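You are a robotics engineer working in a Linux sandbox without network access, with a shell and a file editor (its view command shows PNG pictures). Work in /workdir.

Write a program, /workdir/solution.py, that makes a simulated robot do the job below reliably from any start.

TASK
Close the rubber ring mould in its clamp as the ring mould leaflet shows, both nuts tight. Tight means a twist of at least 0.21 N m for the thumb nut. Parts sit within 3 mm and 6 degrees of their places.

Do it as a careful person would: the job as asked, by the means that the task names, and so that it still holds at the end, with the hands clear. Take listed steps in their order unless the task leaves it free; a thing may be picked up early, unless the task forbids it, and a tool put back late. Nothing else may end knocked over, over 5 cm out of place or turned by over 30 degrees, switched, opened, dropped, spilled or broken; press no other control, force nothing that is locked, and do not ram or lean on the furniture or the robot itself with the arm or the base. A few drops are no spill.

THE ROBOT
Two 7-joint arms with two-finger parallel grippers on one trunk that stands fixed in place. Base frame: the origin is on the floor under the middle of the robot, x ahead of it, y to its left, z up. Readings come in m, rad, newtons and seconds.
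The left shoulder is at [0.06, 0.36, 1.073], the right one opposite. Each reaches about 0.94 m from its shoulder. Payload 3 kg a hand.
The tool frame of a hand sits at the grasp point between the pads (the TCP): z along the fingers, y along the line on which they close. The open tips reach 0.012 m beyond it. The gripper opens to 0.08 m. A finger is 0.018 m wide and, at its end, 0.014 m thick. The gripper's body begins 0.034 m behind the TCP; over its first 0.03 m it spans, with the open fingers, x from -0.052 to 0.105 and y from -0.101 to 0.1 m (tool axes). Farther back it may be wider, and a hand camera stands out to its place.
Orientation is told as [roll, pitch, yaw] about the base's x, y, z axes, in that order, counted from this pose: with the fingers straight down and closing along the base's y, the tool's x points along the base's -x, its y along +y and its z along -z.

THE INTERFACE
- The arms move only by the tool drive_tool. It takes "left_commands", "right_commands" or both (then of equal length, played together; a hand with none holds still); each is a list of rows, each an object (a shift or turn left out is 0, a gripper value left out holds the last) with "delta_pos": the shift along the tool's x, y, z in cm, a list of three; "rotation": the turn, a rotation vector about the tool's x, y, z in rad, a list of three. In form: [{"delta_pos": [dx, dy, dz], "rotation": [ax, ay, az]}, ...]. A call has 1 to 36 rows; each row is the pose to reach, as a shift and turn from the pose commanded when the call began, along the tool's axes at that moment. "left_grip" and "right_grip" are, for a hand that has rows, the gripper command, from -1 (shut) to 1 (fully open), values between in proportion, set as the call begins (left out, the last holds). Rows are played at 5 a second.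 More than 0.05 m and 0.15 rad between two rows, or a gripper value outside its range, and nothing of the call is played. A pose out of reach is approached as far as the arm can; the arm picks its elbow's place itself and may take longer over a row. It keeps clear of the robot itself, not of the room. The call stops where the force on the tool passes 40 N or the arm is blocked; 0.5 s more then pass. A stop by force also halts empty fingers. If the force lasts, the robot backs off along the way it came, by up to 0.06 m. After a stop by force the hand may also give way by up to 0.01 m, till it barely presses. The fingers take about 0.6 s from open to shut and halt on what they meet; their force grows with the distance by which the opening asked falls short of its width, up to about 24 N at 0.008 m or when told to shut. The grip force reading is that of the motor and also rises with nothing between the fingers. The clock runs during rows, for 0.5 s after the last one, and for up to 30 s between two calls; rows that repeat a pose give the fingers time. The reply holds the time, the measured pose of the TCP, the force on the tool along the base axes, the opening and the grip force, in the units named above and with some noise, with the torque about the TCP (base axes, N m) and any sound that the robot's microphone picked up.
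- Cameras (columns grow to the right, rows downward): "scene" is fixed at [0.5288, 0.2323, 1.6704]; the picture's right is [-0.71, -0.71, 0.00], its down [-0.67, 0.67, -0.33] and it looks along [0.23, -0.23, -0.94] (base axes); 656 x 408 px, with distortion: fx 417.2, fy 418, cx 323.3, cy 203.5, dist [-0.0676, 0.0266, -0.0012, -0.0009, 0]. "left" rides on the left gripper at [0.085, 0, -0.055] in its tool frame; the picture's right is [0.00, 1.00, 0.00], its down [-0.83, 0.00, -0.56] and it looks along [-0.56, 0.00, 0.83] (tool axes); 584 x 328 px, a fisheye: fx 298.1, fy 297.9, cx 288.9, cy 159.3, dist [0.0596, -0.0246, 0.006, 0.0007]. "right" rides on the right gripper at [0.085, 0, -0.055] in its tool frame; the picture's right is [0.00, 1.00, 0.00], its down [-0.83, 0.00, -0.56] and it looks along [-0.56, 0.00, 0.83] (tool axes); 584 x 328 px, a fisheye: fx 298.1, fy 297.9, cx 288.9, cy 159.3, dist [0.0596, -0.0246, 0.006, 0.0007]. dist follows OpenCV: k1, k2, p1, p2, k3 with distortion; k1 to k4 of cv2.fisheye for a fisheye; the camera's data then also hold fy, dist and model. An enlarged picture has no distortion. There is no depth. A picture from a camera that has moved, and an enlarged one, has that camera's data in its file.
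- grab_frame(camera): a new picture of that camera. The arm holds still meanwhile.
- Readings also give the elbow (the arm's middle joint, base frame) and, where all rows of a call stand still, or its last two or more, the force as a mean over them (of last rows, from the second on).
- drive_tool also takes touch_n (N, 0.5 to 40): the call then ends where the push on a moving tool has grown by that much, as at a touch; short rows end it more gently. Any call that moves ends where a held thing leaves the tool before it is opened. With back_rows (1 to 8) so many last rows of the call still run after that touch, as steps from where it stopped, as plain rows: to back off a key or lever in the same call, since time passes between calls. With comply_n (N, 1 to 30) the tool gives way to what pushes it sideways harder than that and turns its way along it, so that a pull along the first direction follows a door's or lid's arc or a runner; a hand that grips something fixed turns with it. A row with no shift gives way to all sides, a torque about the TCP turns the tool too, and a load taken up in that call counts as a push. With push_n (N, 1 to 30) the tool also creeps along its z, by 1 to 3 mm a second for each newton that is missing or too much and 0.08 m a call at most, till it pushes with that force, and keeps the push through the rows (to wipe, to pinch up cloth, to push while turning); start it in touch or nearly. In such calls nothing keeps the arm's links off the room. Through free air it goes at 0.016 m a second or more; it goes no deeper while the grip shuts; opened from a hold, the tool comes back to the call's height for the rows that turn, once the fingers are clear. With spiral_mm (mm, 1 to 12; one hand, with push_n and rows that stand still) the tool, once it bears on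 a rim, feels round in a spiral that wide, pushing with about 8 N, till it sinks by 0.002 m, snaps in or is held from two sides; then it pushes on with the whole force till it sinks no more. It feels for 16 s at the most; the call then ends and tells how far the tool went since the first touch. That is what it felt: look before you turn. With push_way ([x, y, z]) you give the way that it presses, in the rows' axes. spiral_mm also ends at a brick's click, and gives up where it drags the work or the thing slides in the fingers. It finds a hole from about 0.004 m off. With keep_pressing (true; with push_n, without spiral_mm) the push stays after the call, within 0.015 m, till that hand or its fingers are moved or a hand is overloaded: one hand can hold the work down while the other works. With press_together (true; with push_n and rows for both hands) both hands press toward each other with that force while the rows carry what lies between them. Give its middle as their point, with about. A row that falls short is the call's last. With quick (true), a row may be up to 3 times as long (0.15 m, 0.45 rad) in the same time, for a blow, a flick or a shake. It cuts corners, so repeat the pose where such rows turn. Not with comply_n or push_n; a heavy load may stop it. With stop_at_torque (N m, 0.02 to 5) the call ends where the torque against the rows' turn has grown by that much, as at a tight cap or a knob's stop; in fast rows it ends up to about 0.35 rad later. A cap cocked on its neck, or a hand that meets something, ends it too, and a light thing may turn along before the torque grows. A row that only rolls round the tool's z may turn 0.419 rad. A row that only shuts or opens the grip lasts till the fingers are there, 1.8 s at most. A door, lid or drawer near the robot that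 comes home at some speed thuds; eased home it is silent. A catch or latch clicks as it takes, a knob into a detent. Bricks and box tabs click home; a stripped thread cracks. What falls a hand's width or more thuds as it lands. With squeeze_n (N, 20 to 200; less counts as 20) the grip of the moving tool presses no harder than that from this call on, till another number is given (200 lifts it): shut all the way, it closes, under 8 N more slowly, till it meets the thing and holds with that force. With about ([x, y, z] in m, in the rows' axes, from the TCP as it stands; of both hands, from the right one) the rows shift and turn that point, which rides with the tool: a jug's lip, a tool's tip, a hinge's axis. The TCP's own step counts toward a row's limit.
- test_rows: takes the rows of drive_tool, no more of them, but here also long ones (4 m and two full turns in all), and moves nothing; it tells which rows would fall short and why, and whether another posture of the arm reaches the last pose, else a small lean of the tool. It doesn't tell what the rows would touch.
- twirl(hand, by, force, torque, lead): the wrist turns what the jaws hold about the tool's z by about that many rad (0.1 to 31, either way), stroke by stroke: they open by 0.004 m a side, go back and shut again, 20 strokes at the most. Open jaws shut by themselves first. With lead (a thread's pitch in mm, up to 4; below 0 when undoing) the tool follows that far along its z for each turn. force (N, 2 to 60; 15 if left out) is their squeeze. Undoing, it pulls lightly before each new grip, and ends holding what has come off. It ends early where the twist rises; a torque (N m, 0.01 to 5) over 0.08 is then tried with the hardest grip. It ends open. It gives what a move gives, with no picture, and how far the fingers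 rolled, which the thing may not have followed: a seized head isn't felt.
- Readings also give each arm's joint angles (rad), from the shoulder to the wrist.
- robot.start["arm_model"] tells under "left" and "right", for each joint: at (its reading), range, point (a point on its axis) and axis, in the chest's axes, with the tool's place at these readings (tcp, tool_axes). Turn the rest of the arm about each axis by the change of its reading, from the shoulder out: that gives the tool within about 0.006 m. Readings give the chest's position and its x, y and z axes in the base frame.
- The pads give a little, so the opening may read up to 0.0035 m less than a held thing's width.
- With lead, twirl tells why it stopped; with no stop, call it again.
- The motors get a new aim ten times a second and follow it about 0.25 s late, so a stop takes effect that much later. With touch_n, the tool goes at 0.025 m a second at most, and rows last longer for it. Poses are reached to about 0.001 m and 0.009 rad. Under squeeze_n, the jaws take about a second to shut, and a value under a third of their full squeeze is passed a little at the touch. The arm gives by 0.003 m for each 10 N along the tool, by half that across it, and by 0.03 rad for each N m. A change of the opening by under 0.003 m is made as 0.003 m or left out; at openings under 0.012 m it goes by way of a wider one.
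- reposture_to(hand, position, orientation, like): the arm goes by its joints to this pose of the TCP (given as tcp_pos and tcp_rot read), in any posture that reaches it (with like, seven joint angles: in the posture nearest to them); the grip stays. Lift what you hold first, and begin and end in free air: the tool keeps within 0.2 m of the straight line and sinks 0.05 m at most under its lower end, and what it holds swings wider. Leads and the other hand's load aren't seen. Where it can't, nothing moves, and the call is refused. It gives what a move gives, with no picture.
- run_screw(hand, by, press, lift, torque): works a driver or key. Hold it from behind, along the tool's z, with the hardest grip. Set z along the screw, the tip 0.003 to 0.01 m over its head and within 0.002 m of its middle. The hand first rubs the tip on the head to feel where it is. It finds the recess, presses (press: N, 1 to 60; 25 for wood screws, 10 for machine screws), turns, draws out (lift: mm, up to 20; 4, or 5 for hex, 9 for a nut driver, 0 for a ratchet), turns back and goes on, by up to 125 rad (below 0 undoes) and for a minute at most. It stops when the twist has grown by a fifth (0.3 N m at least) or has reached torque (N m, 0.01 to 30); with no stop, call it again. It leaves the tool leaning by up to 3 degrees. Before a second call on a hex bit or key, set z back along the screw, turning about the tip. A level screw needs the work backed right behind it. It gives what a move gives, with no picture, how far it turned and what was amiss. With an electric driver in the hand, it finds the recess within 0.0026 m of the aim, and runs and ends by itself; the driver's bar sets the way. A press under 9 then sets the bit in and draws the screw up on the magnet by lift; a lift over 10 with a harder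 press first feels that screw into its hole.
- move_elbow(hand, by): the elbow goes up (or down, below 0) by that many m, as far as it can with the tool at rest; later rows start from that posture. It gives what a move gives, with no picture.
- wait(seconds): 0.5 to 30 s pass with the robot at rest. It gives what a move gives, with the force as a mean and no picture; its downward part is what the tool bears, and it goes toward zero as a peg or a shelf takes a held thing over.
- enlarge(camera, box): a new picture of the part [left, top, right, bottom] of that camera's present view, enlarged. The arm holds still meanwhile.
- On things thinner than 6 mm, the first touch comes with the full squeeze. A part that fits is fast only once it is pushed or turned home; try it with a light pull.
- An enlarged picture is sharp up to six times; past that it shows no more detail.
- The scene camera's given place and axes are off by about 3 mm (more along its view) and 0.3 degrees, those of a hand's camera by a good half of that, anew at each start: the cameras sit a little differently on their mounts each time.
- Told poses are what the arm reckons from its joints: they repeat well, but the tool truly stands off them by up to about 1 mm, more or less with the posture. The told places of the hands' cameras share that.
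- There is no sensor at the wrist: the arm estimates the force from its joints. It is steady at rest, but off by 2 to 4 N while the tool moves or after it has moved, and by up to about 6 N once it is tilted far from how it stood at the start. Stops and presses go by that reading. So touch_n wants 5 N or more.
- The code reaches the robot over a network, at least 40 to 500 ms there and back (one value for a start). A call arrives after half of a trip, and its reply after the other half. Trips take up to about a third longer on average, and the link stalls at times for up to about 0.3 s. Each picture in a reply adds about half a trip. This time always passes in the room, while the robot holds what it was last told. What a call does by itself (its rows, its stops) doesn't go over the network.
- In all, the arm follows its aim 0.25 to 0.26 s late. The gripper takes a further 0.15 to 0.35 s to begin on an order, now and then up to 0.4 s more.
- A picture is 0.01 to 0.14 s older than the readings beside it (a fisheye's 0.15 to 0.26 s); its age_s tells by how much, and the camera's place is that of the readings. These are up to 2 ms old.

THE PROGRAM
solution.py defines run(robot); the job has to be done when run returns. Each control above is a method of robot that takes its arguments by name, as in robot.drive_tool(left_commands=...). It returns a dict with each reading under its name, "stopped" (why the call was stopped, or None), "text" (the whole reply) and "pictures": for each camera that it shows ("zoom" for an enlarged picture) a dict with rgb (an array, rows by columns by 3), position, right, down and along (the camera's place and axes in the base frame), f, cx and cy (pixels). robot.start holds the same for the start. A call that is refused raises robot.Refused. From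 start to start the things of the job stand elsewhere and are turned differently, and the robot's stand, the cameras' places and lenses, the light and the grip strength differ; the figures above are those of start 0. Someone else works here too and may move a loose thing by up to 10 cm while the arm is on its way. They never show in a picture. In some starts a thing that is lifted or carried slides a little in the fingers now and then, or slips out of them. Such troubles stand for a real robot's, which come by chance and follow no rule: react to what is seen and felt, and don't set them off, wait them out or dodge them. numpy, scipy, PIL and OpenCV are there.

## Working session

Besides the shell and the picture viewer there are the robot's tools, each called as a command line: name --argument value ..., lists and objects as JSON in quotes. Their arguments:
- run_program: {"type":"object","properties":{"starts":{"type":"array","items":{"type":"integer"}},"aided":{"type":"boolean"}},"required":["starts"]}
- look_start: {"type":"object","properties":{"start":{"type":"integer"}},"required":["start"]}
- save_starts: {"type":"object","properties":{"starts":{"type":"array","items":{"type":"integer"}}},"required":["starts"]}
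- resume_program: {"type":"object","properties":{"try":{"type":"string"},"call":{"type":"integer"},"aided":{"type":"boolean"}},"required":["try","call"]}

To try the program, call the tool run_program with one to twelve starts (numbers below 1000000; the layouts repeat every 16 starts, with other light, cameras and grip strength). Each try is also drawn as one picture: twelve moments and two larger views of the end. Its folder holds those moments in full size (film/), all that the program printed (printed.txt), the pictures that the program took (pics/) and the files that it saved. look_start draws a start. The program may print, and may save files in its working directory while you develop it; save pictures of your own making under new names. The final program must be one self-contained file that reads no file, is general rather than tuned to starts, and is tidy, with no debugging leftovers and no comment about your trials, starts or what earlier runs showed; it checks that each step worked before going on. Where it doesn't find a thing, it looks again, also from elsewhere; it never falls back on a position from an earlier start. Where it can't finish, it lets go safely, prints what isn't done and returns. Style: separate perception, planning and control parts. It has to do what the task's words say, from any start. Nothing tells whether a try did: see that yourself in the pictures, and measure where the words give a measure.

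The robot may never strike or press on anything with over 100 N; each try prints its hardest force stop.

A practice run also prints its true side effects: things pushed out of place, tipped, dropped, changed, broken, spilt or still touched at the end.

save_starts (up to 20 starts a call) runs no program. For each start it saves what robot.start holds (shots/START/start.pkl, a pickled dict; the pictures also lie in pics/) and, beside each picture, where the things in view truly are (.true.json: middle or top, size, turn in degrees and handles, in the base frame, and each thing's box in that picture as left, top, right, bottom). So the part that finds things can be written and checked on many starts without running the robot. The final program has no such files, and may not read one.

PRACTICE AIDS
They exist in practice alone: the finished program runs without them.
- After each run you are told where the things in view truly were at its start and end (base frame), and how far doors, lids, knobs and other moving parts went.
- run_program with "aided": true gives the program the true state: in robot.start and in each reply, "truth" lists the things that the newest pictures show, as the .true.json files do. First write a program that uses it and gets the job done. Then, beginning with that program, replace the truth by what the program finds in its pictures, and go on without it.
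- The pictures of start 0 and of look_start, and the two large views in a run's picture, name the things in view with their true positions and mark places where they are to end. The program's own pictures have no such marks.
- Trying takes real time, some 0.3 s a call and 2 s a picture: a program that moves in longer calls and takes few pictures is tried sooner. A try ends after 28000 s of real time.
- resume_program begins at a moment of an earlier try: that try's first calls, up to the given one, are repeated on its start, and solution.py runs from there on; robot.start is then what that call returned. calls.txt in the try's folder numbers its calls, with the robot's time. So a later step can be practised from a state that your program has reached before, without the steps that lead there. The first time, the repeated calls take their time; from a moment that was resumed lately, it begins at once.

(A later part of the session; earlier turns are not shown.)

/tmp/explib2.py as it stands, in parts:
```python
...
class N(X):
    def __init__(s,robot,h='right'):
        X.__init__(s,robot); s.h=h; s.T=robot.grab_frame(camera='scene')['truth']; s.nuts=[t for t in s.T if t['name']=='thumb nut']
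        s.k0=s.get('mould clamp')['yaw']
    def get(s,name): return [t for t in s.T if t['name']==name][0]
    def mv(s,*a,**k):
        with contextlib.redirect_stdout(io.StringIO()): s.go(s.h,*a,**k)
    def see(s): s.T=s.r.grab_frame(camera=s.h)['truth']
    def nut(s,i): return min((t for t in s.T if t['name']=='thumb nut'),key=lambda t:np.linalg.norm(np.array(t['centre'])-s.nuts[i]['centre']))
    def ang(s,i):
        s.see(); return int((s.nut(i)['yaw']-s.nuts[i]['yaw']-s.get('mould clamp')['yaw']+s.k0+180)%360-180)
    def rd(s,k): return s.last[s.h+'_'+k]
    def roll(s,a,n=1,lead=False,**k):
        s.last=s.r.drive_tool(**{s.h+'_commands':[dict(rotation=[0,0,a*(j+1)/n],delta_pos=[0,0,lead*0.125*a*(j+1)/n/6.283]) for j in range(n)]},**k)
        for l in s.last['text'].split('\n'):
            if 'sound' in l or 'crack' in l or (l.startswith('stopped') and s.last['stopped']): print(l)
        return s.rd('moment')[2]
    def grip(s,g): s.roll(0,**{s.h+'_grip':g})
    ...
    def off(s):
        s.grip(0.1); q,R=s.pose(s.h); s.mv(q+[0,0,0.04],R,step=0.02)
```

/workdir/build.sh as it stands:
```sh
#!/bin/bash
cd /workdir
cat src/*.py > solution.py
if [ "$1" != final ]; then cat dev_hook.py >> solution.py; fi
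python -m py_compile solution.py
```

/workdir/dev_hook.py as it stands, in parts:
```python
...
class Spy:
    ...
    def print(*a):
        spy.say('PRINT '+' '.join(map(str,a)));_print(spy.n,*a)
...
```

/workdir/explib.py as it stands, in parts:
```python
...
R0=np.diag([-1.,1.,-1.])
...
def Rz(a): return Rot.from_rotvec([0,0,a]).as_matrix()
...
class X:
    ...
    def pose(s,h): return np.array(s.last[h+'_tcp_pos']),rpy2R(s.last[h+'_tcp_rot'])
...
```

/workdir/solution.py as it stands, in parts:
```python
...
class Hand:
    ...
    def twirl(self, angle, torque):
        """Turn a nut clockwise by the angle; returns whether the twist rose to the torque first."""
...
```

```bash
cd /workdir; ./build.sh final; cmp solution.py /tmp/solution_final2.py && echo restored; cat runs/064_start163/printed.txt
```

```text
restored
left [{'name': 'thumb nut', 'centre': [0.515, -0.078, 0.8], 'size': [0.03, 0.03, 0.015], 'yaw': -10.0, 'tilt': 0, 'foot_top_z': [0.793, 0.808]}, {'name': 'thumb nut', 'centre': [0.603, -0.009, 0.807], 'size': [0.03, 0.03, 0.015], 'yaw': 166.0, 'tilt': 0, 'foot_top_z': [0.799, 0.814]}] 38.0
-60.0 -0.02 0.027 [0.793, 0.808] 0.8 [0.784, 0.792] 0.788 0 [-1.8, 1.5, -1.3]
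-73.0 0.09 0.027 [0.793, 0.808] 0.8 [0.784, 0.792] 0.788 0 [-1.8, 0.5, -0.9]
-82.0 0.12 0.027 [0.793, 0.808] 0.8 [0.784, 0.792] 0.788 0 [-6.7, 3.8, -2.0]
-82.0 0.12 0.027 [0.793, 0.808] 0.8 [0.784, 0.792] 0.788 0 [-6.4, 4.1, -1.9]
-82.0 0.13 0.027 [0.793, 0.808] 0.8 [0.784, 0.792] 0.788 0 [-6.1, 4.0, -2.0]
-82.0 0.13 0.027 [0.793, 0.808] 0.8 [0.784, 0.792] 0.788 0 [-5.9, 3.9, -2.0]
-82.0 0.14 0.027 [0.793, 0.808] 0.8 [0.784, 0.792] 0.788 0 [-6.1, 3.9, -1.9]
-82.0 0.14 0.027 [0.793, 0.808] 0.8 [0.784, 0.792] 0.788 0 [-5.8, 3.6, -2.0]
-82.0 0.14 0.027 [0.793, 0.808] 0.8 [0.784, 0.792] 0.788 0 [-5.8, 3.6, -2.1]
-82.0 0.15 0.027 [0.793, 0.808] 0.8 [0.784, 0.792] 0.788 0 [-5.8, 3.6, -2.0]
-82.0 0.14 0.027 [0.793, 0.808] 0.8 [0.784, 0.792] 0.788 0 [-5.6, 3.5, -2.1]
-82.0 0.13 0.027 [0.793, 0.808] 0.8 [0.784, 0.792] 0.788 0 [-5.5, 3.4, -2.0]
```

```bash
cd /workdir; cat >> /tmp/explib2.py <<'F'
    def room(s):
        k=[k for k in s.last if k.startswith(s.h) and 'allow' in k]
        if k: return s.last[k[0]]
        l=[l for l in s.last['text'].split('\n') if l.startswith(s.h+' joints allow')][0]; return json.loads(l.split(':')[1])
    def mount(s,i,j7=-1.4,dz=0.016,phase=22.5):
        m=s.nut(i); p=np.array([*m['centre'][:2],m['foot_top_z'][0]+dz]); q,R=s.pose(s.h)
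        if q[2]>0.9: s.mv(p+[0,0,0.12],R,grip=0.1)
        s.mv(p+[0,0,0.04],R,grip=0.1)
        d=j7-s.rd('joint angles')[6]; s.roll(d,int(abs(d)/0.3)+1)
        y=np.degrees(s.rd('tcp_rot')[2]); y+=(m['yaw']-phase-y+22.5)%45-22.5; R=Rz(np.radians(y))@R0
        s.mv(p+[0,0,0.03],R); s.mv(p+[0,0,0.025],R); s.mv(p,R,step=0.004,touch_n=7)
def begin(robot):
    h=min(('left','right'),key=lambda s:robot.start[s+'_tcp_pos'][2])
    x=N.__new__(N); X.__init__(x,robot); x.h=h; x.see(); x.nuts=[t for t in x.T if t['name']=='thumb nut']; x.k0=x.get('mould clamp')['yaw']; return x
F
cat > /tmp/expE.py <<'F'
def run(robot):
    x=begin(robot)
    i=int(np.argmin([t['centre'][2] for t in x.nuts]))
    still=0;last=None
    for stroke in range(5):
        x.mount(i); x.grip(-1)
        for k in range(12):
            m=x.roll(0.22,5,lead=True); x.see(); a=x.nut(i)['yaw']-x.get('mould clamp')['yaw']; P=x.get('pressure plate')
            print(a,m,x.rd('gripper_width'),x.nut(i)['foot_top_z'],x.nut(i)['centre'][2],P['foot_top_z'],P['centre'][2],P['tilt'],x.rd('contact_force'),x.rd('joint angles')[6])
            still=still+1 if last is not None and abs(a-last)<2 else 0; last=a
        x.off(); x.see()
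        if still>5: break
F
cat explib.py /tmp/explib2.py /tmp/expE.py > solution.py; python -m py_compile solution.py
```

```text
(no output)
```

resume_program --try "057_start163" --call 229 --aided true

```text
start 163: the program ran to its end; ended at 736 s after 67 calls; force stops 0; side effects: none; picture: runs/065_start163/film.png
truly, at the start (base frame, m): mould clamp middle [0.559, -0.043, 0.776], turned 38.0 degrees; yellow mould half middle [0.479, 0.184, 0.748], turned -167.0 degrees; pink mould half middle [0.632, -0.213, 0.748], turned 62.0 degrees; pressure plate middle [0.608, 0.179, 0.744], turned 179.0 degrees; slim brass core middle [0.396, -0.037, 0.751], turned -170.0 degrees; stout brass core middle [0.689, -0.122, 0.751], turned 23.0 degrees; brass sprue bush middle [0.703, -0.001, 0.757], turned 166.0 degrees; thumb nut middle [0.564, 0.09, 0.747], turned 109.0 degrees; thumb nut middle [0.519, -0.217, 0.747], turned 164.0 degrees; bush block middle [0.67, 0.09, 0.75], turned -90.0 degrees; black case middle [0.53, 0.26, 0.749], turned -94.0 degrees; orange case middle [0.62, 0.255, 0.749], turned -82.0 degrees; white card box right front ear middle [0.483, 0.342, 0.741], turned to -0.0 degrees (shut 90.0, open 0.0); white card box right side middle [0.568, 0.342, 0.741], turned to 0.0 degrees (shut 90.0, open 0.0); white card box right back ear middle [0.651, 0.342, 0.741], turned to 0.0 degrees (shut 90.0, open 0.0)
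truly, at the end (base frame, m): mould clamp middle [0.559, -0.043, 0.776], turned 38.0 degrees; yellow mould half middle [0.56, -0.043, 0.76], turned 38.0 degrees; pink mould half middle [0.559, -0.043, 0.776], turned 38.0 degrees; pressure plate middle [0.559, -0.043, 0.788], turned 38.0 degrees; brass sprue bush middle [0.703, -0.001, 0.757], turned 166.0 degrees; thumb nut middle [0.515, -0.078, 0.8], turned 179.0 degrees; thumb nut middle [0.603, -0.009, 0.807], turned 166.0 degrees; bush block middle [0.67, 0.09, 0.75], turned -90.0 degrees; black case middle [0.53, 0.26, 0.749], turned -94.0 degrees; orange case middle [0.62, 0.255, 0.749], turned -82.0 degrees; ring mould leaflet middle [0.909, -0.01, 0.873], turned -71.0 degrees; white card box right front ear middle [0.483, 0.342, 0.741], turned to -0.0 degrees (shut 90.0, open 0.0); white card box right side middle [0.568, 0.342, 0.741], turned to 0.0 degrees (shut 90.0, open 0.0)
truly, parts that move: white card box right front ear turns from 90 (shut) to 0 (open) degrees: -0 at the start, -0 to -0 on the way, -0 at the end; white card box right side turns from 90 (shut) to 0 (open) degrees: 0 at the start, 0 to 0 on the way, 0 at the end; white card box right back ear turns from 90 (shut) to 0 (open) degrees: 0 at the start, 0 to 0 on the way, 0 at the end
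-60.0 -0.04 0.027 [0.793, 0.808] 0.8 [0.784, 0.792] 0.788 0 [-1.6, 1.6, -0.2] -1.279
-73.0 0.02 0.027 [0.793, 0.808] 0.8 [0.784, 0.792] 0.788 0 [-1.3, 0.2, -0.3] -1.48
-86.0 0.15 0.027 [0.793, 0.808] 0.8 [0.784, 0.792] 0.788 0 [-3.4, 1.1, -0.7] -1.676
-98.0 0.07 0.027 [0.793, 0.808] 0.8 [0.784, 0.792] 0.788 0 [-2.2, 1.3, -0.4] -1.869
-111.0 0.16 0.027 [0.793, 0.808] 0.8 [0.784, 0.792] 0.788 0 [-1.3, 1.6, 0.4] -2.066
-123.0 -0.04 0.027 [0.793, 0.808] 0.8 [0.784, 0.792] 0.788 0 [-2.3, 0.4, 0.0] -2.265
-136.0 0.08 0.027 [0.793, 0.808] 0.8 [0.784, 0.792] 0.788 0 [-1.9, 1.0, -0.9] -2.47
-149.0 -0.07 0.027 [0.793, 0.808] 0.8 [0.784, 0.792] 0.788 0 [-2.1, 0.1, 0.2] -2.672
-161.0 -0.08 0.027 [0.793, 0.808] 0.8 [0.784, 0.792] 0.788 0 [1.1, -0.2, -1.3] -2.868
-174.0 0.05 0.027 [0.792, 0.807] 0.8 [0.784, 0.792] 0.788 0 [0.3, 2.8, 0.3] -3.074
-186.0 0.13 0.027 [0.792, 0.807] 0.8 [0.784, 0.792] 0.788 0 [1.6, 2.5, -1.1] -3.276
-199.0 -0.01 0.027 [0.792, 0.807] 0.8 [0.784, 0.792] 0.788 0 [1.9, -0.1, -0.3] -3.487
-212.0 0.07 0.027 [0.792, 0.807] 0.8 [0.784, 0.792] 0.788 0 [-1.9, 1.9, -0.6] -3.534
141.0 0.0 0.027 [0.792, 0.807] 0.8 [0.784, 0.792] 0.788 0 [-0.1, 1.3, 0.0] -3.644
141.0 0.02 0.027 [0.792, 0.807] 0.8 [0.784, 0.792] 0.788 0 [-0.6, 1.0, 0.1] -3.643
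141.0 0.02 0.027 [0.792, 0.807] 0.8 [0.784, 0.792] 0.788 0 [-0.6, 1.0, 0.2] -3.643
141.0 0.01 0.027 [0.792, 0.807] 0.8 [0.784, 0.792] 0.788 0 [-0.7, 1.1, 0.0] -3.643
141.0 0.01 0.027 [0.792, 0.807] 0.8 [0.784, 0.792] 0.788 0 [-0.6, 1.1, 0.1] -3.643
141.0 0.02 0.027 [0.792, 0.807] 0.8 [0.784, 0.792] 0.788 0 [-0.8, 1.2, 0.2] -3.643
141.0 0.02 0.027 [0.792, 0.807] 0.8 [0.784, 0.792] 0.788 0 [-0.7, 1.3, 0.1] -3.643
141.0 0.02 0.027 [0.792, 0.807] 0.8 [0.784, 0.792] 0.788 0 [-0.6, 1.2, 0.3] -3.643
141.0 0.02 0.027 [0.792, 0.807] 0.8 [0.784, 0.792] 0.788 0 [-0.7, 1.1, 0.0] -3.643
141.0 0.02 0.027 [0.792, 0.807] 0.8 [0.784, 0.792] 0.788 0 [-0.5, 1.2, 0.0] -3.643
141.0 0.02 0.027 [0.792, 0.807] 0.8 [0.784, 0.792] 0.788 0 [-0.6, 1.1, 0.0] -3.643
```

```bash
cd /workdir; ./build.sh final; cmp solution.py /tmp/solution_final2.py && echo restored; cat runs/065_start163/printed.txt
```

```text
restored
-60.0 -0.04 0.027 [0.793, 0.808] 0.8 [0.784, 0.792] 0.788 0 [-1.6, 1.6, -0.2] -1.279
-73.0 0.02 0.027 [0.793, 0.808] 0.8 [0.784, 0.792] 0.788 0 [-1.3, 0.2, -0.3] -1.48
-86.0 0.15 0.027 [0.793, 0.808] 0.8 [0.784, 0.792] 0.788 0 [-3.4, 1.1, -0.7] -1.676
-98.0 0.07 0.027 [0.793, 0.808] 0.8 [0.784, 0.792] 0.788 0 [-2.2, 1.3, -0.4] -1.869
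-111.0 0.16 0.027 [0.793, 0.808] 0.8 [0.784, 0.792] 0.788 0 [-1.3, 1.6, 0.4] -2.066
-123.0 -0.04 0.027 [0.793, 0.808] 0.8 [0.784, 0.792] 0.788 0 [-2.3, 0.4, 0.0] -2.265
-136.0 0.08 0.027 [0.793, 0.808] 0.8 [0.784, 0.792] 0.788 0 [-1.9, 1.0, -0.9] -2.47
-149.0 -0.07 0.027 [0.793, 0.808] 0.8 [0.784, 0.792] 0.788 0 [-2.1, 0.1, 0.2] -2.672
-161.0 -0.08 0.027 [0.793, 0.808] 0.8 [0.784, 0.792] 0.788 0 [1.1, -0.2, -1.3] -2.868
-174.0 0.05 0.027 [0.792, 0.807] 0.8 [0.784, 0.792] 0.788 0 [0.3, 2.8, 0.3] -3.074
-186.0 0.13 0.027 [0.792, 0.807] 0.8 [0.784, 0.792] 0.788 0 [1.6, 2.5, -1.1] -3.276
-199.0 -0.01 0.027 [0.792, 0.807] 0.8 [0.784, 0.792] 0.788 0 [1.9, -0.1, -0.3] -3.487
-212.0 0.07 0.027 [0.792, 0.807] 0.8 [0.784, 0.792] 0.788 0 [-1.9, 1.9, -0.6] -3.534
141.0 0.0 0.027 [0.792, 0.807] 0.8 [0.784, 0.792] 0.788 0 [-0.1, 1.3, 0.0] -3.644
141.0 0.02 0.027 [0.792, 0.807] 0.8 [0.784, 0.792] 0.788 0 [-0.6, 1.0, 0.1] -3.643
141.0 0.02 0.027 [0.792, 0.807] 0.8 [0.784, 0.792] 0.788 0 [-0.6, 1.0, 0.2] -3.643
141.0 0.01 0.027 [0.792, 0.807] 0.8 [0.784, 0.792] 0.788 0 [-0.7, 1.1, 0.0] -3.643
141.0 0.01 0.027 [0.792, 0.807] 0.8 [0.784, 0.792] 0.788 0 [-0.6, 1.1, 0.1] -3.643
141.0 0.02 0.027 [0.792, 0.807] 0.8 [0.784, 0.792] 0.788 0 [-0.8, 1.2, 0.2] -3.643
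141.0 0.02 0.027 [0.792, 0.807] 0.8 [0.784, 0.792] 0.788 0 [-0.7, 1.3, 0.1] -3.643
141.0 0.02 0.027 [0.792, 0.807] 0.8 [0.784, 0.792] 0.788 0 [-0.6, 1.2, 0.3] -3.643
141.0 0.02 0.027 [0.792, 0.807] 0.8 [0.784, 0.792] 0.788 0 [-0.7, 1.1, 0.0] -3.643
141.0 0.02 0.027 [0.792, 0.807] 0.8 [0.784, 0.792] 0.788 0 [-0.5, 1.2, 0.0] -3.643
141.0 0.02 0.027 [0.792, 0.807] 0.8 [0.784, 0.792] 0.788 0 [-0.6, 1.1, 0.0] -3.643
```

```bash
cd /workdir; sed -i "s/j7=-1.4/j7=1.2/; s/d=j7-s.rd('joint angles')\[6\]/d=s.rd('joint angles')[6]-j7/" /tmp/explib2.py; cat explib.py /tmp/explib2.py /tmp/expE.py > solution.py; python -m py_compile solution.py
```

```text
(no output)
```

resume_program --try "057_start163" --call 229 --aided true

```text
start 163: the program ran to its end; ended at 870 s after 166 calls; force stops 0; side effects: none; picture: runs/066_start163/film.png
truly, at the start (base frame, m): mould clamp middle [0.559, -0.043, 0.776], turned 38.0 degrees; yellow mould half middle [0.479, 0.184, 0.748], turned -167.0 degrees; pink mould half middle [0.632, -0.213, 0.748], turned 62.0 degrees; pressure plate middle [0.608, 0.179, 0.744], turned 179.0 degrees; slim brass core middle [0.396, -0.037, 0.751], turned -170.0 degrees; stout brass core middle [0.689, -0.122, 0.751], turned 23.0 degrees; brass sprue bush middle [0.703, -0.001, 0.757], turned 166.0 degrees; thumb nut middle [0.564, 0.09, 0.747], turned 109.0 degrees; thumb nut middle [0.519, -0.217, 0.747], turned 164.0 degrees; bush block middle [0.67, 0.09, 0.75], turned -90.0 degrees; black case middle [0.53, 0.26, 0.749], turned -94.0 degrees; orange case middle [0.62, 0.255, 0.749], turned -82.0 degrees; white card box right front ear middle [0.483, 0.342, 0.741], turned to -0.0 degrees (shut 90.0,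 open 0.0); white card box right side middle [0.568, 0.342, 0.741], turned to 0.0 degrees (shut 90.0, open 0.0); white card box right back ear middle [0.651, 0.342, 0.741], turned to 0.0 degrees (shut 90.0, open 0.0)
truly, at the end (base frame, m): mould clamp middle [0.559, -0.044, 0.776], turned 38.0 degrees; yellow mould half middle [0.56, -0.044, 0.76], turned 38.0 degrees; pink mould half middle [0.56, -0.043, 0.776], turned 38.0 degrees; pressure plate middle [0.559, -0.044, 0.792], turned 38.0 degrees; brass sprue bush middle [0.703, -0.001, 0.757], turned 166.0 degrees; thumb nut middle [0.515, -0.078, 0.798], turned -45.0 degrees; thumb nut middle [0.603, -0.01, 0.811], turned 166.0 degrees; black case middle [0.53, 0.26, 0.749], turned -94.0 degrees; orange case middle [0.62, 0.255, 0.749], turned -82.0 degrees; ring mould leaflet middle [0.909, -0.01, 0.873], turned -71.0 degrees; white card box right front ear middle [0.483, 0.342, 0.741], turned to -0.0 degrees (shut 90.0, open 0.0); white card box right side middle [0.568, 0.342, 0.741], turned to 0.0 degrees (shut 90.0, open 0.0)
truly, parts that move: white card box right front ear turns from 90 (shut) to 0 (open) degrees: -0 at the start, -0 to -0 on the way, -0 at the end; white card box right side turns from 90 (shut) to 0 (open) degrees: 0 at the start, 0 to 0 on the way, 0 at the end; white card box right back ear turns from 90 (shut) to 0 (open) degrees: 0 at the start, 0 to 0 on the way, 0 at the end
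.792, 0.807] 0.799 [0.783, 0.795] 0.789 2 [-0.9, 2.5, -1.7] -0.08
-91.0 0.06 0.027 [0.792, 0.807] 0.799 [0.783, 0.795] 0.789 2 [-2.0, 2.9, -0.4] -0.272
-103.0 0.12 0.027 [0.791, 0.806] 0.799 [0.783, 0.796] 0.789 2 [0.1, 3.6, -1.5] -0.468
-116.0 0.09 0.027 [0.791, 0.806] 0.799 [0.783, 0.796] 0.789 2 [0.0, 2.8, 0.5] -0.67
-128.0 0.14 0.027 [0.791, 0.806] 0.799 [0.782, 0.796] 0.789 2 [-1.4, 4.3, 0.3] -0.862
-141.0 0.04 0.027 [0.791, 0.806] 0.799 [0.782, 0.797] 0.79 3 [-0.9, 5.6, 1.0] -1.059
-154.0 0.12 0.0272 [0.791, 0.806] 0.799 [0.782, 0.797] 0.79 3 [-0.3, 0.3, -0.5] 0.848
-167.0 0.07 0.0272 [0.791, 0.806] 0.799 [0.782, 0.797] 0.79 3 [0.2, 2.2, -0.6] 0.658
-179.0 0.01 0.0272 [0.791, 0.806] 0.799 [0.782, 0.798] 0.79 3 [0.6, 0.6, 0.4] 0.464
-192.0 0.05 0.027 [0.791, 0.806] 0.799 [0.782, 0.798] 0.79 3 [-0.7, 1.2, -0.3] 0.269
-205.0 0.12 0.027 [0.791, 0.806] 0.799 [0.782, 0.798] 0.79 4 [0.0, 1.5, -0.5] 0.07
-217.0 0.14 0.027 [0.791, 0.806] 0.799 [0.782, 0.799] 0.79 4 [-0.5, 2.1, 0.1] -0.122
130.0 -0.1 0.027 [0.791, 0.806] 0.799 [0.781, 0.799] 0.79 4 [-0.8, 1.5, 0.2] -0.321
118.0 0.04 0.027 [0.791, 0.806] 0.798 [0.781, 0.8] 0.79 4 [-1.3, 0.1, -1.1] -0.501
105.0 -0.02 0.027 [0.791, 0.806] 0.798 [0.781, 0.8] 0.791 4 [-1.4, -0.3, 0.5] -0.698
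93.0 0.23 0.027 [0.791, 0.806] 0.798 [0.781, 0.8] 0.791 5 [-1.1, 0.7, -0.4] -0.897
80.0 0.09 0.027 [0.791, 0.806] 0.798 [0.781, 0.8] 0.791 5 [-1.6, 0.1, -1.5] -1.091
68.0 0.01 0.027 [0.791, 0.806] 0.798 [0.781, 0.801] 0.791 5 [-1.4, 0.0, 0.4] -1.288
55.0 0.03 0.027 [0.791, 0.806] 0.798 [0.781, 0.801] 0.791 5 [-3.0, 4.2, 0.7] 0.621
43.0 0.12 0.027 [0.791, 0.806] 0.798 [0.781, 0.801] 0.791 5 [-1.3, 2.6, 1.1] 0.429
30.0 0.1 0.027 [0.791, 0.806] 0.798 [0.781, 0.802] 0.791 5 [-2.7, 4.7, -1.2] 0.237
18.0 0.1 0.027 [0.791, 0.806] 0.798 [0.781, 0.802] 0.791 6 [-2.6, 3.5, -0.6] 0.042
5.0 0.07 0.027 [0.791, 0.806] 0.798 [0.78, 0.803] 0.791 6 [-3.8, 3.7, -1.9] -0.159
-7.0 0.04 0.027 [0.791, 0.806] 0.798 [0.78, 0.803] 0.792 6 [-5.1, 3.2, -1.8] -0.351
-20.0 0.11 0.027 [0.791, 0.806] 0.798 [0.78, 0.803] 0.792 6 [-1.9, 3.5, 0.0] -0.546
-33.0 0.22 0.027 [0.79, 0.806] 0.798 [0.78, 0.803] 0.792 6 [0.7, 2.0, -0.8] -0.747
-45.0 0.12 0.027 [0.79, 0.805] 0.798 [0.78, 0.804] 0.792 7 [1.0, 1.7, -0.1] -0.932
-58.0 0.04 0.027 [0.79, 0.805] 0.798 [0.78, 0.804] 0.792 7 [2.1, 2.4, -0.2] -1.131
-71.0 0.07 0.027 [0.79, 0.805] 0.798 [0.78, 0.804] 0.792 7 [2.2, 0.5, 0.9] -1.332
-83.0 0.05 0.027 [0.79, 0.805] 0.798 [0.78, 0.805] 0.792 7 [2.3, 2.9, -1.3] -1.529
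```

```bash
cd /workdir; ./build.sh final; cmp solution.py /tmp/solution_final2.py && echo restored; cat runs/066_start163/printed.txt
```

```text
restored
-60.0 0.16 0.027 [0.793, 0.808] 0.8 [0.784, 0.792] 0.788 0 [-0.8, 1.2, -0.6] 0.817
-73.0 -0.03 0.027 [0.793, 0.808] 0.8 [0.784, 0.792] 0.788 0 [-1.2, 0.7, -1.3] 0.627
-86.0 0.02 0.027 [0.793, 0.808] 0.8 [0.784, 0.792] 0.788 0 [-1.0, 1.1, -2.1] 0.431
-98.0 0.05 0.027 [0.793, 0.808] 0.8 [0.784, 0.792] 0.788 0 [-2.0, 0.4, 0.0] 0.241
-111.0 -0.01 0.027 [0.793, 0.808] 0.8 [0.784, 0.792] 0.788 0 [-2.2, -1.1, 0.6] 0.049
-123.0 -0.05 0.027 [0.793, 0.808] 0.8 [0.784, 0.792] 0.788 0 [-3.6, 1.1, 0.3] -0.143
-136.0 -0.04 0.027 [0.793, 0.808] 0.8 [0.784, 0.792] 0.788 0 [-2.1, 0.4, -0.4] -0.342
-148.0 0.09 0.027 [0.793, 0.808] 0.8 [0.784, 0.792] 0.788 0 [-2.5, 2.1, -0.6] -0.531
-161.0 -0.02 0.027 [0.793, 0.808] 0.8 [0.784, 0.792] 0.788 0 [-2.8, 0.9, 1.8] -0.733
-174.0 0.12 0.027 [0.792, 0.807] 0.8 [0.784, 0.792] 0.788 0 [-3.1, 0.0, -0.9] -0.925
-186.0 0.06 0.027 [0.792, 0.807] 0.8 [0.784, 0.792] 0.788 0 [-2.7, 2.4, -0.9] -1.117
-199.0 -0.01 0.027 [0.792, 0.807] 0.8 [0.784, 0.792] 0.788 0 [-0.3, 0.4, -0.7] -1.319
-212.0 0.07 0.027 [0.792, 0.807] 0.8 [0.784, 0.792] 0.788 0 [-1.0, 1.4, 0.1] 0.597
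136.0 -0.1 0.027 [0.792, 0.807] 0.8 [0.784, 0.792] 0.788 0 [-1.9, 0.4, -0.1] 0.407
123.0 0.02 0.027 [0.792, 0.807] 0.8 [0.784, 0.792] 0.788 0 [-0.7, 0.9, -0.4] 0.209
110.0 0.01 0.027 [0.792, 0.807] 0.8 [0.784, 0.792] 0.788 0 [-1.6, 1.3, 0.1] 0.016
98.0 0.0 0.027 [0.792, 0.807] 0.8 [0.784, 0.792] 0.788 0 [-0.8, 0.9, 1.3] -0.176
85.0 -0.06 0.027 [0.792, 0.807] 0.8 [0.784, 0.792] 0.788 0 [-1.5, 1.1, 0.5] -0.37
73.0 0.07 0.027 [0.792, 0.807] 0.8 [0.784, 0.792] 0.788 0 [-0.8, 2.0, 0.0] -0.564
60.0 0.0 0.027 [0.792, 0.807] 0.8 [0.784, 0.792] 0.788 0 [-2.4, 1.1, -1.9] -0.759
47.0 -0.01 0.027 [0.792, 0.807] 0.799 [0.784, 0.792] 0.788 0 [-1.9, 1.0, 0.8] -0.96
35.0 0.04 0.027 [0.792, 0.807] 0.799 [0.784, 0.792] 0.788 0 [-0.2, 2.0, 0.5] -1.152
22.0 0.03 0.027 [0.792, 0.807] 0.799 [0.784, 0.792] 0.788 0 [-1.8, 1.5, -0.4] -1.347
10.0 0.03 0.027 [0.792, 0.807] 0.799 [0.784, 0.792] 0.788 0 [-0.7, 0.8, 0.0] -1.546
-3.0 0.08 0.027 [0.792, 0.807] 0.799 [0.784, 0.792] 0.788 0 [-3.7, 4.0, 0.2] 1.08
-15.0 0.07 0.027 [0.792, 0.807] 0.799 [0.784, 0.793] 0.788 0 [-2.2, 3.9, -0.7] 0.892
-28.0 0.16 0.027 [0.792, 0.807] 0.799 [0.784, 0.793] 0.788 1 [-2.1, 3.7, 0.2] 0.7
-40.0 0.09 0.027 [0.792, 0.807] 0.799 [0.783, 0.793] 0.788 1 [-3.0, 2.7, -0.2] 0.503
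-53.0 0.2 0.027 [0.792, 0.807] 0.799 [0.783, 0.793] 0.788 1 [-1.7, 2.8, 0.4] 0.309
-66.0 0.11 0.027 [0.792, 0.807] 0.799 [0.783, 0.794] 0.788 1 [-2.3, 3.1, 0.2] 0.11
-78.0 0.11 0.027 [0.792, 0.807] 0.799 [0.783, 0.795] 0.789 2 [-0.9, 2.5, -1.7] -0.08
-91.0 0.06 0.027 [0.792, 0.807] 0.799 [0.783, 0.795] 0.789 2 [-2.0, 2.9, -0.4] -0.272
-103.0 0.12 0.027 [0.791, 0.806] 0.799 [0.783, 0.796] 0.789 2 [0.1, 3.6, -1.5] -0.468
-116.0 0.09 0.027 [0.791, 0.806] 0.799 [0.783, 0.796] 0.789 2 [0.0, 2.8, 0.5] -0.67
-128.0 0.14 0.027 [0.791, 0.806] 0.799 [0.782, 0.796] 0.789 2 [-1.4, 4.3, 0.3] -0.862
-141.0 0.04 0.027 [0.791, 0.806] 0.799 [0.782, 0.797] 0.79 3 [-0.9, 5.6, 1.0] -1.059
-154.0 0.12 0.0272 [0.791, 0.806] 0.799 [0.782, 0.797] 0.79 3 [-0.3, 0.3, -0.5] 0.848
-167.0 0.07 0.0272 [0.791, 0.806] 0.799 [0.782, 0.797] 0.79 3 [0.2, 2.2, -0.6] 0.658
-179.0 0.01 0.0272 [0.791, 0.806] 0.799 [0.782, 0.798] 0.79 3 [0.6, 0.6, 0.4] 0.464
-192.0 0.05 0.027 [0.791, 0.806] 0.799 [0.782, 0.798] 0.79 3 [-0.7, 1.2, -0.3] 0.269
-205.0 0.12 0.027 [0.791, 0.806] 0.799 [0.782, 0.798] 0.79 4 [0.0, 1.5, -0.5] 0.07
-217.0 0.14 0.027 [0.791, 0.806] 0.799 [0.782, 0.799] 0.79 4 [-0.5, 2.1, 0.1] -0.122
130.0 -0.1 0.027 [0.791, 0.806] 0.799 [0.781, 0.799] 0.79 4 [-0.8, 1.5, 0.2] -0.321
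118.0 0.04 0.027 [0.791, 0.806] 0.798 [0.781, 0.8] 0.79 4 [-1.3, 0.1, -1.1] -0.501
105.0 -0.02 0.027 [0.791, 0.806] 0.798 [0.781, 0.8] 0.791 4 [-1.4, -0.3, 0.5] -0.698
93.0 0.23 0.027 [0.791, 0.806] 0.798 [0.781, 0.8] 0.791 5 [-1.1, 0.7, -0.4] -0.897
80.0 0.09 0.027 [0.791, 0.806] 0.798 [0.781, 0.8] 0.791 5 [-1.6, 0.1, -1.5] -1.091
68.0 0.01 0.027 [0.791, 0.806] 0.798 [0.781, 0.801] 0.791 5 [-1.4, 0.0, 0.4] -1.288
55.0 0.03 0.027 [0.791, 0.806] 0.798 [0.781, 0.801] 0.791 5 [-3.0, 4.2, 0.7] 0.621
43.0 0.12 0.027 [0.791, 0.806] 0.798 [0.781, 0.801] 0.791 5 [-1.3, 2.6, 1.1] 0.429
30.0 0.1 0.027 [0.791, 0.806] 0.798 [0.781, 0.802] 0.791 5 [-2.7, 4.7, -1.2] 0.237
18.0 0.1 0.027 [0.791, 0.806] 0.798 [0.781, 0.802] 0.791 6 [-2.6, 3.5, -0.6] 0.042
5.0 0.07 0.027 [0.791, 0.806] 0.798 [0.78, 0.803] 0.791 6 [-3.8, 3.7, -1.9] -0.159
-7.0 0.04 0.027 [0.791, 0.806] 0.798 [0.78, 0.803] 0.792 6 [-5.1, 3.2, -1.8] -0.351
-20.0 0.11 0.027 [0.791, 0.806] 0.798 [0.78, 0.803] 0.792 6 [-1.9, 3.5, 0.0] -0.546
-33.0 0.22 0.027 [0.79, 0.806] 0.798 [0.78, 0.803] 0.792 6 [0.7, 2.0, -0.8] -0.747
-45.0 0.12 0.027 [0.79, 0.805] 0.798 [0.78, 0.804] 0.792 7 [1.0, 1.7, -0.1] -0.932
-58.0 0.04 0.027 [0.79, 0.805] 0.798 [0.78, 0.804] 0.792 7 [2.1, 2.4, -0.2] -1.131
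-71.0 0.07 0.027 [0.79, 0.805] 0.798 [0.78, 0.804] 0.792 7 [2.2, 0.5, 0.9] -1.332
-83.0 0.05 0.027 [0.79, 0.805] 0.798 [0.78, 0.805] 0.792 7 [2.3, 2.9, -1.3] -1.529
```

```bash
cd /workdir; cat > /tmp/expF.py <<'F'
def run(robot):
    x=N(robot)
    for rnd in range(4):
        for i in (1,0):
            x.mount(i,j7=0.5); t=x.last['time']
            x.last=robot.twirl(hand=x.h,by=3.2,force=60,torque=2.0,lead=1.25); L=x.last
            x.off(); print(rnd,i,'angle',x.ang(i),'rolled',L['fingers rolled'],L.get('strokes'),L['stopped'],round(L['time']-t),L[x.h+'_contact_force'],x.get('mould clamp')['centre'],x.get('mould clamp')['yaw'],[l for l in L['text'].split('\n') if 'sound' in l or 'heard' in l])
F
cat > /tmp/expG.py <<'F'
def run(robot):
    x=N(robot)
    for rnd in range(4):
        for i in (1,0):
            x.mount(i,j7=1.2); x.grip(-1); t=x.last['time']
            x.roll(3.2,10); L=x.last
            x.off(); print(rnd,i,'angle',x.ang(i),L['stopped'],round(L['time']-t),L[x.h+'_contact_force'],L[x.h+'_gripper_width'],x.get('mould clamp')['centre'],x.get('mould clamp')['yaw'],[l for l in L['text'].split('\n') if 'sound' in l or 'heard' in l])
F
cat explib.py /tmp/explib2.py /tmp/expF.py > solution.py; python -m py_compile solution.py
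```

```text
(no output)
```

resume_program --try "057_start163" --call 358 --aided true

```text
start 163: the program ran to its end; ended at 1534 s after 74 calls; force stops 0; side effects: none; picture: runs/067_start163/film.png
truly, at the start (base frame, m): mould clamp middle [0.559, -0.043, 0.776], turned 38.0 degrees; yellow mould half middle [0.479, 0.184, 0.748], turned -167.0 degrees; pink mould half middle [0.632, -0.213, 0.748], turned 62.0 degrees; pressure plate middle [0.608, 0.179, 0.744], turned 179.0 degrees; slim brass core middle [0.396, -0.037, 0.751], turned -170.0 degrees; stout brass core middle [0.689, -0.122, 0.751], turned 23.0 degrees; brass sprue bush middle [0.703, -0.001, 0.757], turned 166.0 degrees; thumb nut middle [0.564, 0.09, 0.747], turned 109.0 degrees; thumb nut middle [0.519, -0.217, 0.747], turned 164.0 degrees; bush block middle [0.67, 0.09, 0.75], turned -90.0 degrees; black case middle [0.53, 0.26, 0.749], turned -94.0 degrees; orange case middle [0.62, 0.255, 0.749], turned -82.0 degrees; white card box right front ear middle [0.483, 0.342, 0.741], turned to -0.0 degrees (shut 90.0, open 0.0); white card box right side middle [0.568, 0.342, 0.741], turned to 0.0 degrees (shut 90.0, open 0.0); white card box right back ear middle [0.651, 0.342, 0.741], turned to 0.0 degrees (shut 90.0, open 0.0)
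truly, at the end (base frame, m): mould clamp middle [0.555, -0.045, 0.776], turned 35.0 degrees; yellow mould half middle [0.556, -0.045, 0.76], turned 35.0 degrees; pink mould half middle [0.557, -0.044, 0.776], turned 35.0 degrees; pressure plate middle [0.556, -0.044, 0.788], turned 35.0 degrees; brass sprue bush middle [0.567, -0.058, 0.789], turned 171.0 degrees; thumb nut middle [0.509, -0.077, 0.799], turned -24.0 degrees; thumb nut middle [0.601, -0.013, 0.799], turned 69.0 degrees; bush block middle [0.67, 0.09, 0.75], turned -90.0 degrees; white card box inner wall middle [0.436, 0.45, 0.741], turned to 0.0 degrees (shut 90.0, open 0.0); white card box wall top middle [0.46, 0.45, 0.741], turned to -0.0 degrees (shut 90.0, open 0.0); white card box front wall middle [0.485, 0.45, 0.741], turned to -0.0 degrees (shut 90.0, open 0.0); white card box left front ear middle [0.483, 0.558, 0.741], turned to -0.0 degrees (shut 90.0, open 0.0); black case middle [0.53, 0.26, 0.749], turned -94.0 degrees; orange case middle [0.62, 0.255, 0.749], turned -82.0 degrees; white card box right front ear middle [0.483, 0.342, 0.741], turned to -0.0 degrees (shut 90.0, open 0.0); red case middle [0.53, 0.64, 0.749], turned -85.0 degrees
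truly, parts that move: white card box right front ear turns from 90 (shut) to 0 (open) degrees: -0 at the start, -0 to -0 on the way, -0 at the end; white card box right side turns from 90 (shut) to 0 (open) degrees: 0 at the start, 0 to 0 on the way, 0 at the end; white card box right back ear turns from 90 (shut) to 0 (open) degrees: 0 at the start, 0 to 0 on the way, 0 at the end; white card box inner wall turns from 90 (shut) to 0 (open) degrees: 0 at the start, 0 to 0 on the way, 0 at the end; white card box wall top turns from 90 (shut) to 0 (open) degrees: -0 at the start, -0 to -0 on the way, -0 at the end; white card box front wall turns from 90 (shut) to 0 (open) degrees: -0 at the start, -0 to -0 on the way, -0 at the end; white card box left front ear turns from 90 (shut) to 0 (open) degrees: -0 at the start, -0 to -0 on the way, -0 at the end; white card box left side turns from 90 (shut) to 0 (open) degrees: 0 at the start, 0 to 0 on the way, 0 at the end
0 1 angle -29 rolled 3.194 3 None 19 [-1.4, -0.4, -1.0] [0.557, -0.044, 0.776] 36.0 []
0 0 angle -2 rolled 3.194 2 None 18 [-2.3, 1.1, 0.2] [0.556, -0.044, 0.776] 36.0 []
1 1 angle -29 rolled 0.0 0 the jaws are shut, and hold nothing 3 [-0.9, 0.2, -0.3] [0.556, -0.044, 0.776] 36.0 []
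1 0 angle -10 rolled 3.194 3 None 28 [-2.3, -0.4, -0.7] [0.556, -0.044, 0.776] 36.0 []
2 1 angle -30 rolled 3.194 2 None 9 [-2.0, -0.4, -0.4] [0.556, -0.044, 0.776] 35.0 []
2 0 angle -12 rolled 3.194 2 None 18 [-1.7, 0.6, -1.3] [0.555, -0.044, 0.776] 35.0 []
3 1 angle -34 rolled 3.194 3 None 25 [-1.4, -0.2, -0.1] [0.555, -0.045, 0.776] 35.0 []
3 0 angle -12 rolled 0.0 0 the jaws are shut, and hold nothing 3 [-2.4, -0.8, -0.7] [0.555, -0.045, 0.776] 35.0 []
```

```bash
cd /workdir; cat explib.py /tmp/explib2.py /tmp/expG.py > solution.py; python -m py_compile solution.py
```

```text
(no output)
```

resume_program --try "057_start163" --call 358 --aided true

```text
start 163: the program ran to its end; ended at 1437 s after 82 calls; force stops 0; side effects: none; picture: runs/068_start163/film.png
truly, at the start (base frame, m): mould clamp middle [0.559, -0.043, 0.776], turned 38.0 degrees; yellow mould half middle [0.479, 0.184, 0.748], turned -167.0 degrees; pink mould half middle [0.632, -0.213, 0.748], turned 62.0 degrees; pressure plate middle [0.608, 0.179, 0.744], turned 179.0 degrees; slim brass core middle [0.396, -0.037, 0.751], turned -170.0 degrees; stout brass core middle [0.689, -0.122, 0.751], turned 23.0 degrees; brass sprue bush middle [0.703, -0.001, 0.757], turned 166.0 degrees; thumb nut middle [0.564, 0.09, 0.747], turned 109.0 degrees; thumb nut middle [0.519, -0.217, 0.747], turned 164.0 degrees; bush block middle [0.67, 0.09, 0.75], turned -90.0 degrees; black case middle [0.53, 0.26, 0.749], turned -94.0 degrees; orange case middle [0.62, 0.255, 0.749], turned -82.0 degrees; white card box right front ear middle [0.483, 0.342, 0.741], turned to -0.0 degrees (shut 90.0, open 0.0); white card box right side middle [0.568, 0.342, 0.741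], turned to 0.0 degrees (shut 90.0, open 0.0); white card box right back ear middle [0.651, 0.342, 0.741], turned to 0.0 degrees (shut 90.0, open 0.0)
truly, at the end (base frame, m): mould clamp middle [0.557, -0.043, 0.776], turned 35.0 degrees; yellow mould half middle [0.558, -0.042, 0.76], turned 35.0 degrees; pink mould half middle [0.558, -0.042, 0.776], turned 35.0 degrees; pressure plate middle [0.558, -0.042, 0.788], turned 36.0 degrees; brass sprue bush middle [0.568, -0.056, 0.789], turned 172.0 degrees; thumb nut middle [0.512, -0.075, 0.799], turned -12.0 degrees; thumb nut middle [0.603, -0.01, 0.799], turned 34.0 degrees; bush block middle [0.67, 0.09, 0.75], turned -90.0 degrees; white card box inner wall middle [0.436, 0.45, 0.741], turned to 0.0 degrees (shut 90.0, open 0.0); white card box wall top middle [0.46, 0.45, 0.741], turned to -0.0 degrees (shut 90.0, open 0.0); black case middle [0.53, 0.26, 0.749], turned -94.0 degrees; white card box front wall middle [0.485, 0.45, 0.741], turned to -0.0 degrees (shut 90.0, open 0.0); white card box left front ear middle [0.483, 0.558, 0.741], turned to -0.0 degrees (shut 90.0, open 0.0); orange case middle [0.62, 0.255, 0.749], turned -82.0 degrees; white card box right front ear middle [0.483, 0.342, 0.741], turned to -0.0 degrees (shut 90.0, open 0.0); red case middle [0.53, 0.64, 0.749], turned -85.0 degrees
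truly, parts that move: white card box right front ear turns from 90 (shut) to 0 (open) degrees: -0 at the start, -0 to -0 on the way, -0 at the end; white card box right side turns from 90 (shut) to 0 (open) degrees: 0 at the start, 0 to 0 on the way, 0 at the end; white card box right back ear turns from 90 (shut) to 0 (open) degrees: 0 at the start, 0 to 0 on the way, 0 at the end; white card box inner wall turns from 90 (shut) to 0 (open) degrees: 0 at the start, 0 to 0 on the way, 0 at the end; white card box wall top turns from 90 (shut) to 0 (open) degrees: -0 at the start, -0 to -0 on the way, -0 at the end; white card box front wall turns from 90 (shut) to 0 (open) degrees: -0 at the start, -0 to -0 on the way, -0 at the end; white card box left front ear turns from 90 (shut) to 0 (open) degrees: -0 at the start, -0 to -0 on the way, -0 at the end; white card box left side turns from 90 (shut) to 0 (open) degrees: 0 at the start, 0 to 0 on the way, 0 at the end
0 1 angle -68 None 3 [-0.8, -10.0, -0.1] 0.0275 [0.558, -0.043, 0.776] 36.0 []
0 0 angle 1 None 1 [-0.5, 0.0, 0.0] 0.0286 [0.557, -0.042, 0.776] 36.0 []
1 1 angle -68 None 1 [1.4, 1.5, 1.3] 0.0272 [0.557, -0.043, 0.776] 36.0 []
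1 0 angle 0 None 1 [-3.6, -1.0, 3.1] 0.0284 [0.557, -0.043, 0.776] 36.0 []
2 1 angle -70 None 1 [0.6, 0.3, 0.2] 0.0272 [0.558, -0.043, 0.776] 36.0 []
2 0 angle 0 None 1 [-0.5, 1.0, -1.1] 0.0282 [0.557, -0.043, 0.776] 36.0 []
3 1 angle -70 None 1 [-1.4, 0.1, 1.2] 0.0272 [0.558, -0.043, 0.776] 36.0 []
3 0 angle 0 None 1 [-1.8, -0.5, -0.4] 0.0282 [0.557, -0.043, 0.776] 35.0 []
```

```bash
cd /workdir; ./build.sh final; cmp solution.py /tmp/solution_final2.py && echo restored
```

```text
restored
```

```bash
cd /workdir; cat > /tmp/expH.py <<'F'
def run(robot):
    x=N(robot)
    for rnd,(n,k) in enumerate([(32,{}),(20,{}),(14,{}),(10,{}),(8,{}),(8,{}),(8,dict(quick=True))]):
        for i in (1,0):
            x.mount(i,j7=1.2); x.grip(-1); t=x.last['time']; j=x.rd('joint angles')[6]
            x.roll(3.2,n,**k); L=x.last; j-=x.rd('joint angles')[6]
            x.off(); print(n,i,'angle',x.ang(i),L['stopped'],'t',round(L['time']-t,1),'roll %.2f'%j,L[x.h+'_contact_force'],L[x.h+'_moment'][2],L[x.h+'_gripper_width'],L[x.h+'_grip_force'],x.get('mould clamp')['centre'][:2],x.get('mould clamp')['yaw'],[l for l in L['text'].split('\n') if not l.startswith(('left','right','chest','time','stops so'))])
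F
cat explib.py /tmp/explib2.py /tmp/expH.py > solution.py; python -m py_compile solution.py
```

```text
(no output)
```

resume_program --try "057_start163" --call 358 --aided true

```text
start 163: the program ran to its end; ended at 1516 s after 142 calls; force stops 0; side effects: none; picture: runs/069_start163/film.png
truly, at the start (base frame, m): mould clamp middle [0.559, -0.043, 0.776], turned 38.0 degrees; yellow mould half middle [0.479, 0.184, 0.748], turned -167.0 degrees; pink mould half middle [0.632, -0.213, 0.748], turned 62.0 degrees; pressure plate middle [0.608, 0.179, 0.744], turned 179.0 degrees; slim brass core middle [0.396, -0.037, 0.751], turned -170.0 degrees; stout brass core middle [0.689, -0.122, 0.751], turned 23.0 degrees; brass sprue bush middle [0.703, -0.001, 0.757], turned 166.0 degrees; thumb nut middle [0.564, 0.09, 0.747], turned 109.0 degrees; thumb nut middle [0.519, -0.217, 0.747], turned 164.0 degrees; bush block middle [0.67, 0.09, 0.75], turned -90.0 degrees; black case middle [0.53, 0.26, 0.749], turned -94.0 degrees; orange case middle [0.62, 0.255, 0.749], turned -82.0 degrees; white card box right front ear middle [0.483, 0.342, 0.741], turned to -0.0 degrees (shut 90.0, open 0.0); white card box right side middle [0.568, 0.342, 0.741], turned to 0.0 degrees (shut 90.0, open 0.0); white card box right back ear middle [0.651, 0.342, 0.741], turned to 0.0 degrees (shut 90.0, open 0.0)
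truly, at the end (base frame, m): mould clamp middle [0.555, -0.042, 0.776], turned 36.0 degrees; yellow mould half middle [0.556, -0.042, 0.76], turned 36.0 degrees; pink mould half middle [0.556, -0.042, 0.776], turned 36.0 degrees; pressure plate middle [0.556, -0.042, 0.788], turned 36.0 degrees; brass sprue bush middle [0.566, -0.056, 0.789], turned 173.0 degrees; thumb nut middle [0.51, -0.075, 0.799], turned -19.0 degrees; thumb nut middle [0.601, -0.009, 0.799], turned 74.0 degrees; bush block middle [0.67, 0.09, 0.75], turned -90.0 degrees; white card box inner wall middle [0.436, 0.45, 0.741], turned to 0.0 degrees (shut 90.0, open 0.0); white card box wall top middle [0.46, 0.45, 0.741], turned to -0.0 degrees (shut 90.0, open 0.0); black case middle [0.53, 0.26, 0.749], turned -94.0 degrees; white card box front wall middle [0.485, 0.45, 0.741], turned to -0.0 degrees (shut 90.0, open 0.0); white card box left front ear middle [0.483, 0.558, 0.741], turned to -0.0 degrees (shut 90.0, open 0.0); orange case middle [0.62, 0.255, 0.749], turned -82.0 degrees; white card box right front ear middle [0.483, 0.342, 0.741], turned to -0.0 degrees (shut 90.0, open 0.0); red case middle [0.53, 0.64, 0.749], turned -85.0 degrees
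truly, parts that move: white card box right front ear turns from 90 (shut) to 0 (open) degrees: -0 at the start, -0 to -0 on the way, -0 at the end; white card box right side turns from 90 (shut) to 0 (open) degrees: 0 at the start, 0 to 0 on the way, 0 at the end; white card box right back ear turns from 90 (shut) to 0 (open) degrees: 0 at the start, 0 to 0 on the way, 0 at the end; white card box inner wall turns from 90 (shut) to 0 (open) degrees: 0 at the start, 0 to 0 on the way, 0 at the end; white card box wall top turns from 90 (shut) to 0 (open) degrees: -0 at the start, -0 to -0 on the way, -0 at the end; white card box front wall turns from 90 (shut) to 0 (open) degrees: -0 at the start, -0 to -0 on the way, -0 at the end; white card box left front ear turns from 90 (shut) to 0 (open) degrees: -0 at the start, -0 to -0 on the way, -0 at the end; white card box left side turns from 90 (shut) to 0 (open) degrees: 0 at the start, 0 to 0 on the way, 0 at the end
32 1 angle -30 None t 6.7 roll -1.75 [-5.3, -6.3, -0.6] -0.15 0.0274 34.5 [0.557, -0.042] 37.0 []
32 0 angle 0 None t 1.5 roll -0.20 [-1.4, -1.3, -0.6] 0.42 0.0286 34.4 [0.556, -0.042] 37.0 []
20 1 angle -31 None t 1.1 roll 0.00 [-2.1, -0.3, -0.6] -0.19 0.0 25.4 [0.556, -0.042] 37.0 []
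20 0 angle -6 None t 1.3 roll -0.18 [-5.1, 1.3, 5.7] 0.47 0.0277 35.0 [0.556, -0.042] 37.0 []
14 1 angle -31 None t 1.1 roll 0.00 [-2.7, 0.3, 0.0] -0.09 0.0 27.1 [0.556, -0.042] 37.0 []
14 0 angle -7 None t 1.0 roll -0.07 [-1.8, 0.0, 0.4] 0.52 0.0274 35.2 [0.556, -0.042] 37.0 []
10 1 angle -31 None t 1.0 roll 0.00 [-2.0, -0.8, -0.3] -0.04 0.0 26.5 [0.556, -0.042] 37.0 []
10 0 angle -7 None t 1.8 roll -0.06 [-0.6, -2.4, -2.5] 0.5 0.0274 34.7 [0.556, -0.042] 36.0 []
8 1 angle -30 None t 1.1 roll 0.00 [-2.0, -1.0, 0.0] -0.14 0.0 26.0 [0.556, -0.042] 36.0 []
8 0 angle -7 None t 1.0 roll -0.04 [-1.1, -1.6, 0.2] 0.55 0.0272 35.1 [0.555, -0.042] 36.0 []
8 1 angle -30 None t 1.0 roll 0.00 [-1.5, -0.6, 0.2] -0.02 0.0 27.2 [0.555, -0.042] 36.0 []
8 0 angle -8 None t 1.0 roll -0.04 [-1.8, -0.3, 0.5] 0.55 0.0272 34.9 [0.555, -0.042] 36.0 []
8 1 angle -30 None t 1.1 roll 0.00 [-2.8, -0.3, -0.1] 0.01 0.0 24.3 [0.555, -0.042] 36.0 []
8 0 angle -8 None t 1.1 roll -0.02 [-1.2, -0.1, 0.1] 0.65 0.0272 34.7 [0.555, -0.042] 36.0 []
```

```bash
cd /workdir; ./build.sh final; cmp solution.py /tmp/solution_final2.py && echo restored; cat runs/069_start163/printed.txt
```

```text
restored
32 1 angle -30 None t 6.7 roll -1.75 [-5.3, -6.3, -0.6] -0.15 0.0274 34.5 [0.557, -0.042] 37.0 []
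32 0 angle 0 None t 1.5 roll -0.20 [-1.4, -1.3, -0.6] 0.42 0.0286 34.4 [0.556, -0.042] 37.0 []
20 1 angle -31 None t 1.1 roll 0.00 [-2.1, -0.3, -0.6] -0.19 0.0 25.4 [0.556, -0.042] 37.0 []
20 0 angle -6 None t 1.3 roll -0.18 [-5.1, 1.3, 5.7] 0.47 0.0277 35.0 [0.556, -0.042] 37.0 []
14 1 angle -31 None t 1.1 roll 0.00 [-2.7, 0.3, 0.0] -0.09 0.0 27.1 [0.556, -0.042] 37.0 []
14 0 angle -7 None t 1.0 roll -0.07 [-1.8, 0.0, 0.4] 0.52 0.0274 35.2 [0.556, -0.042] 37.0 []
10 1 angle -31 None t 1.0 roll 0.00 [-2.0, -0.8, -0.3] -0.04 0.0 26.5 [0.556, -0.042] 37.0 []
10 0 angle -7 None t 1.8 roll -0.06 [-0.6, -2.4, -2.5] 0.5 0.0274 34.7 [0.556, -0.042] 36.0 []
8 1 angle -30 None t 1.1 roll 0.00 [-2.0, -1.0, 0.0] -0.14 0.0 26.0 [0.556, -0.042] 36.0 []
8 0 angle -7 None t 1.0 roll -0.04 [-1.1, -1.6, 0.2] 0.55 0.0272 35.1 [0.555, -0.042] 36.0 []
8 1 angle -30 None t 1.0 roll 0.00 [-1.5, -0.6, 0.2] -0.02 0.0 27.2 [0.555, -0.042] 36.0 []
8 0 angle -8 None t 1.0 roll -0.04 [-1.8, -0.3, 0.5] 0.55 0.0272 34.9 [0.555, -0.042] 36.0 []
8 1 angle -30 None t 1.1 roll 0.00 [-2.8, -0.3, -0.1] 0.01 0.0 24.3 [0.555, -0.042] 36.0 []
8 0 angle -8 None t 1.1 roll -0.02 [-1.2, -0.1, 0.1] 0.65 0.0272 34.7 [0.555, -0.042] 36.0 []
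```

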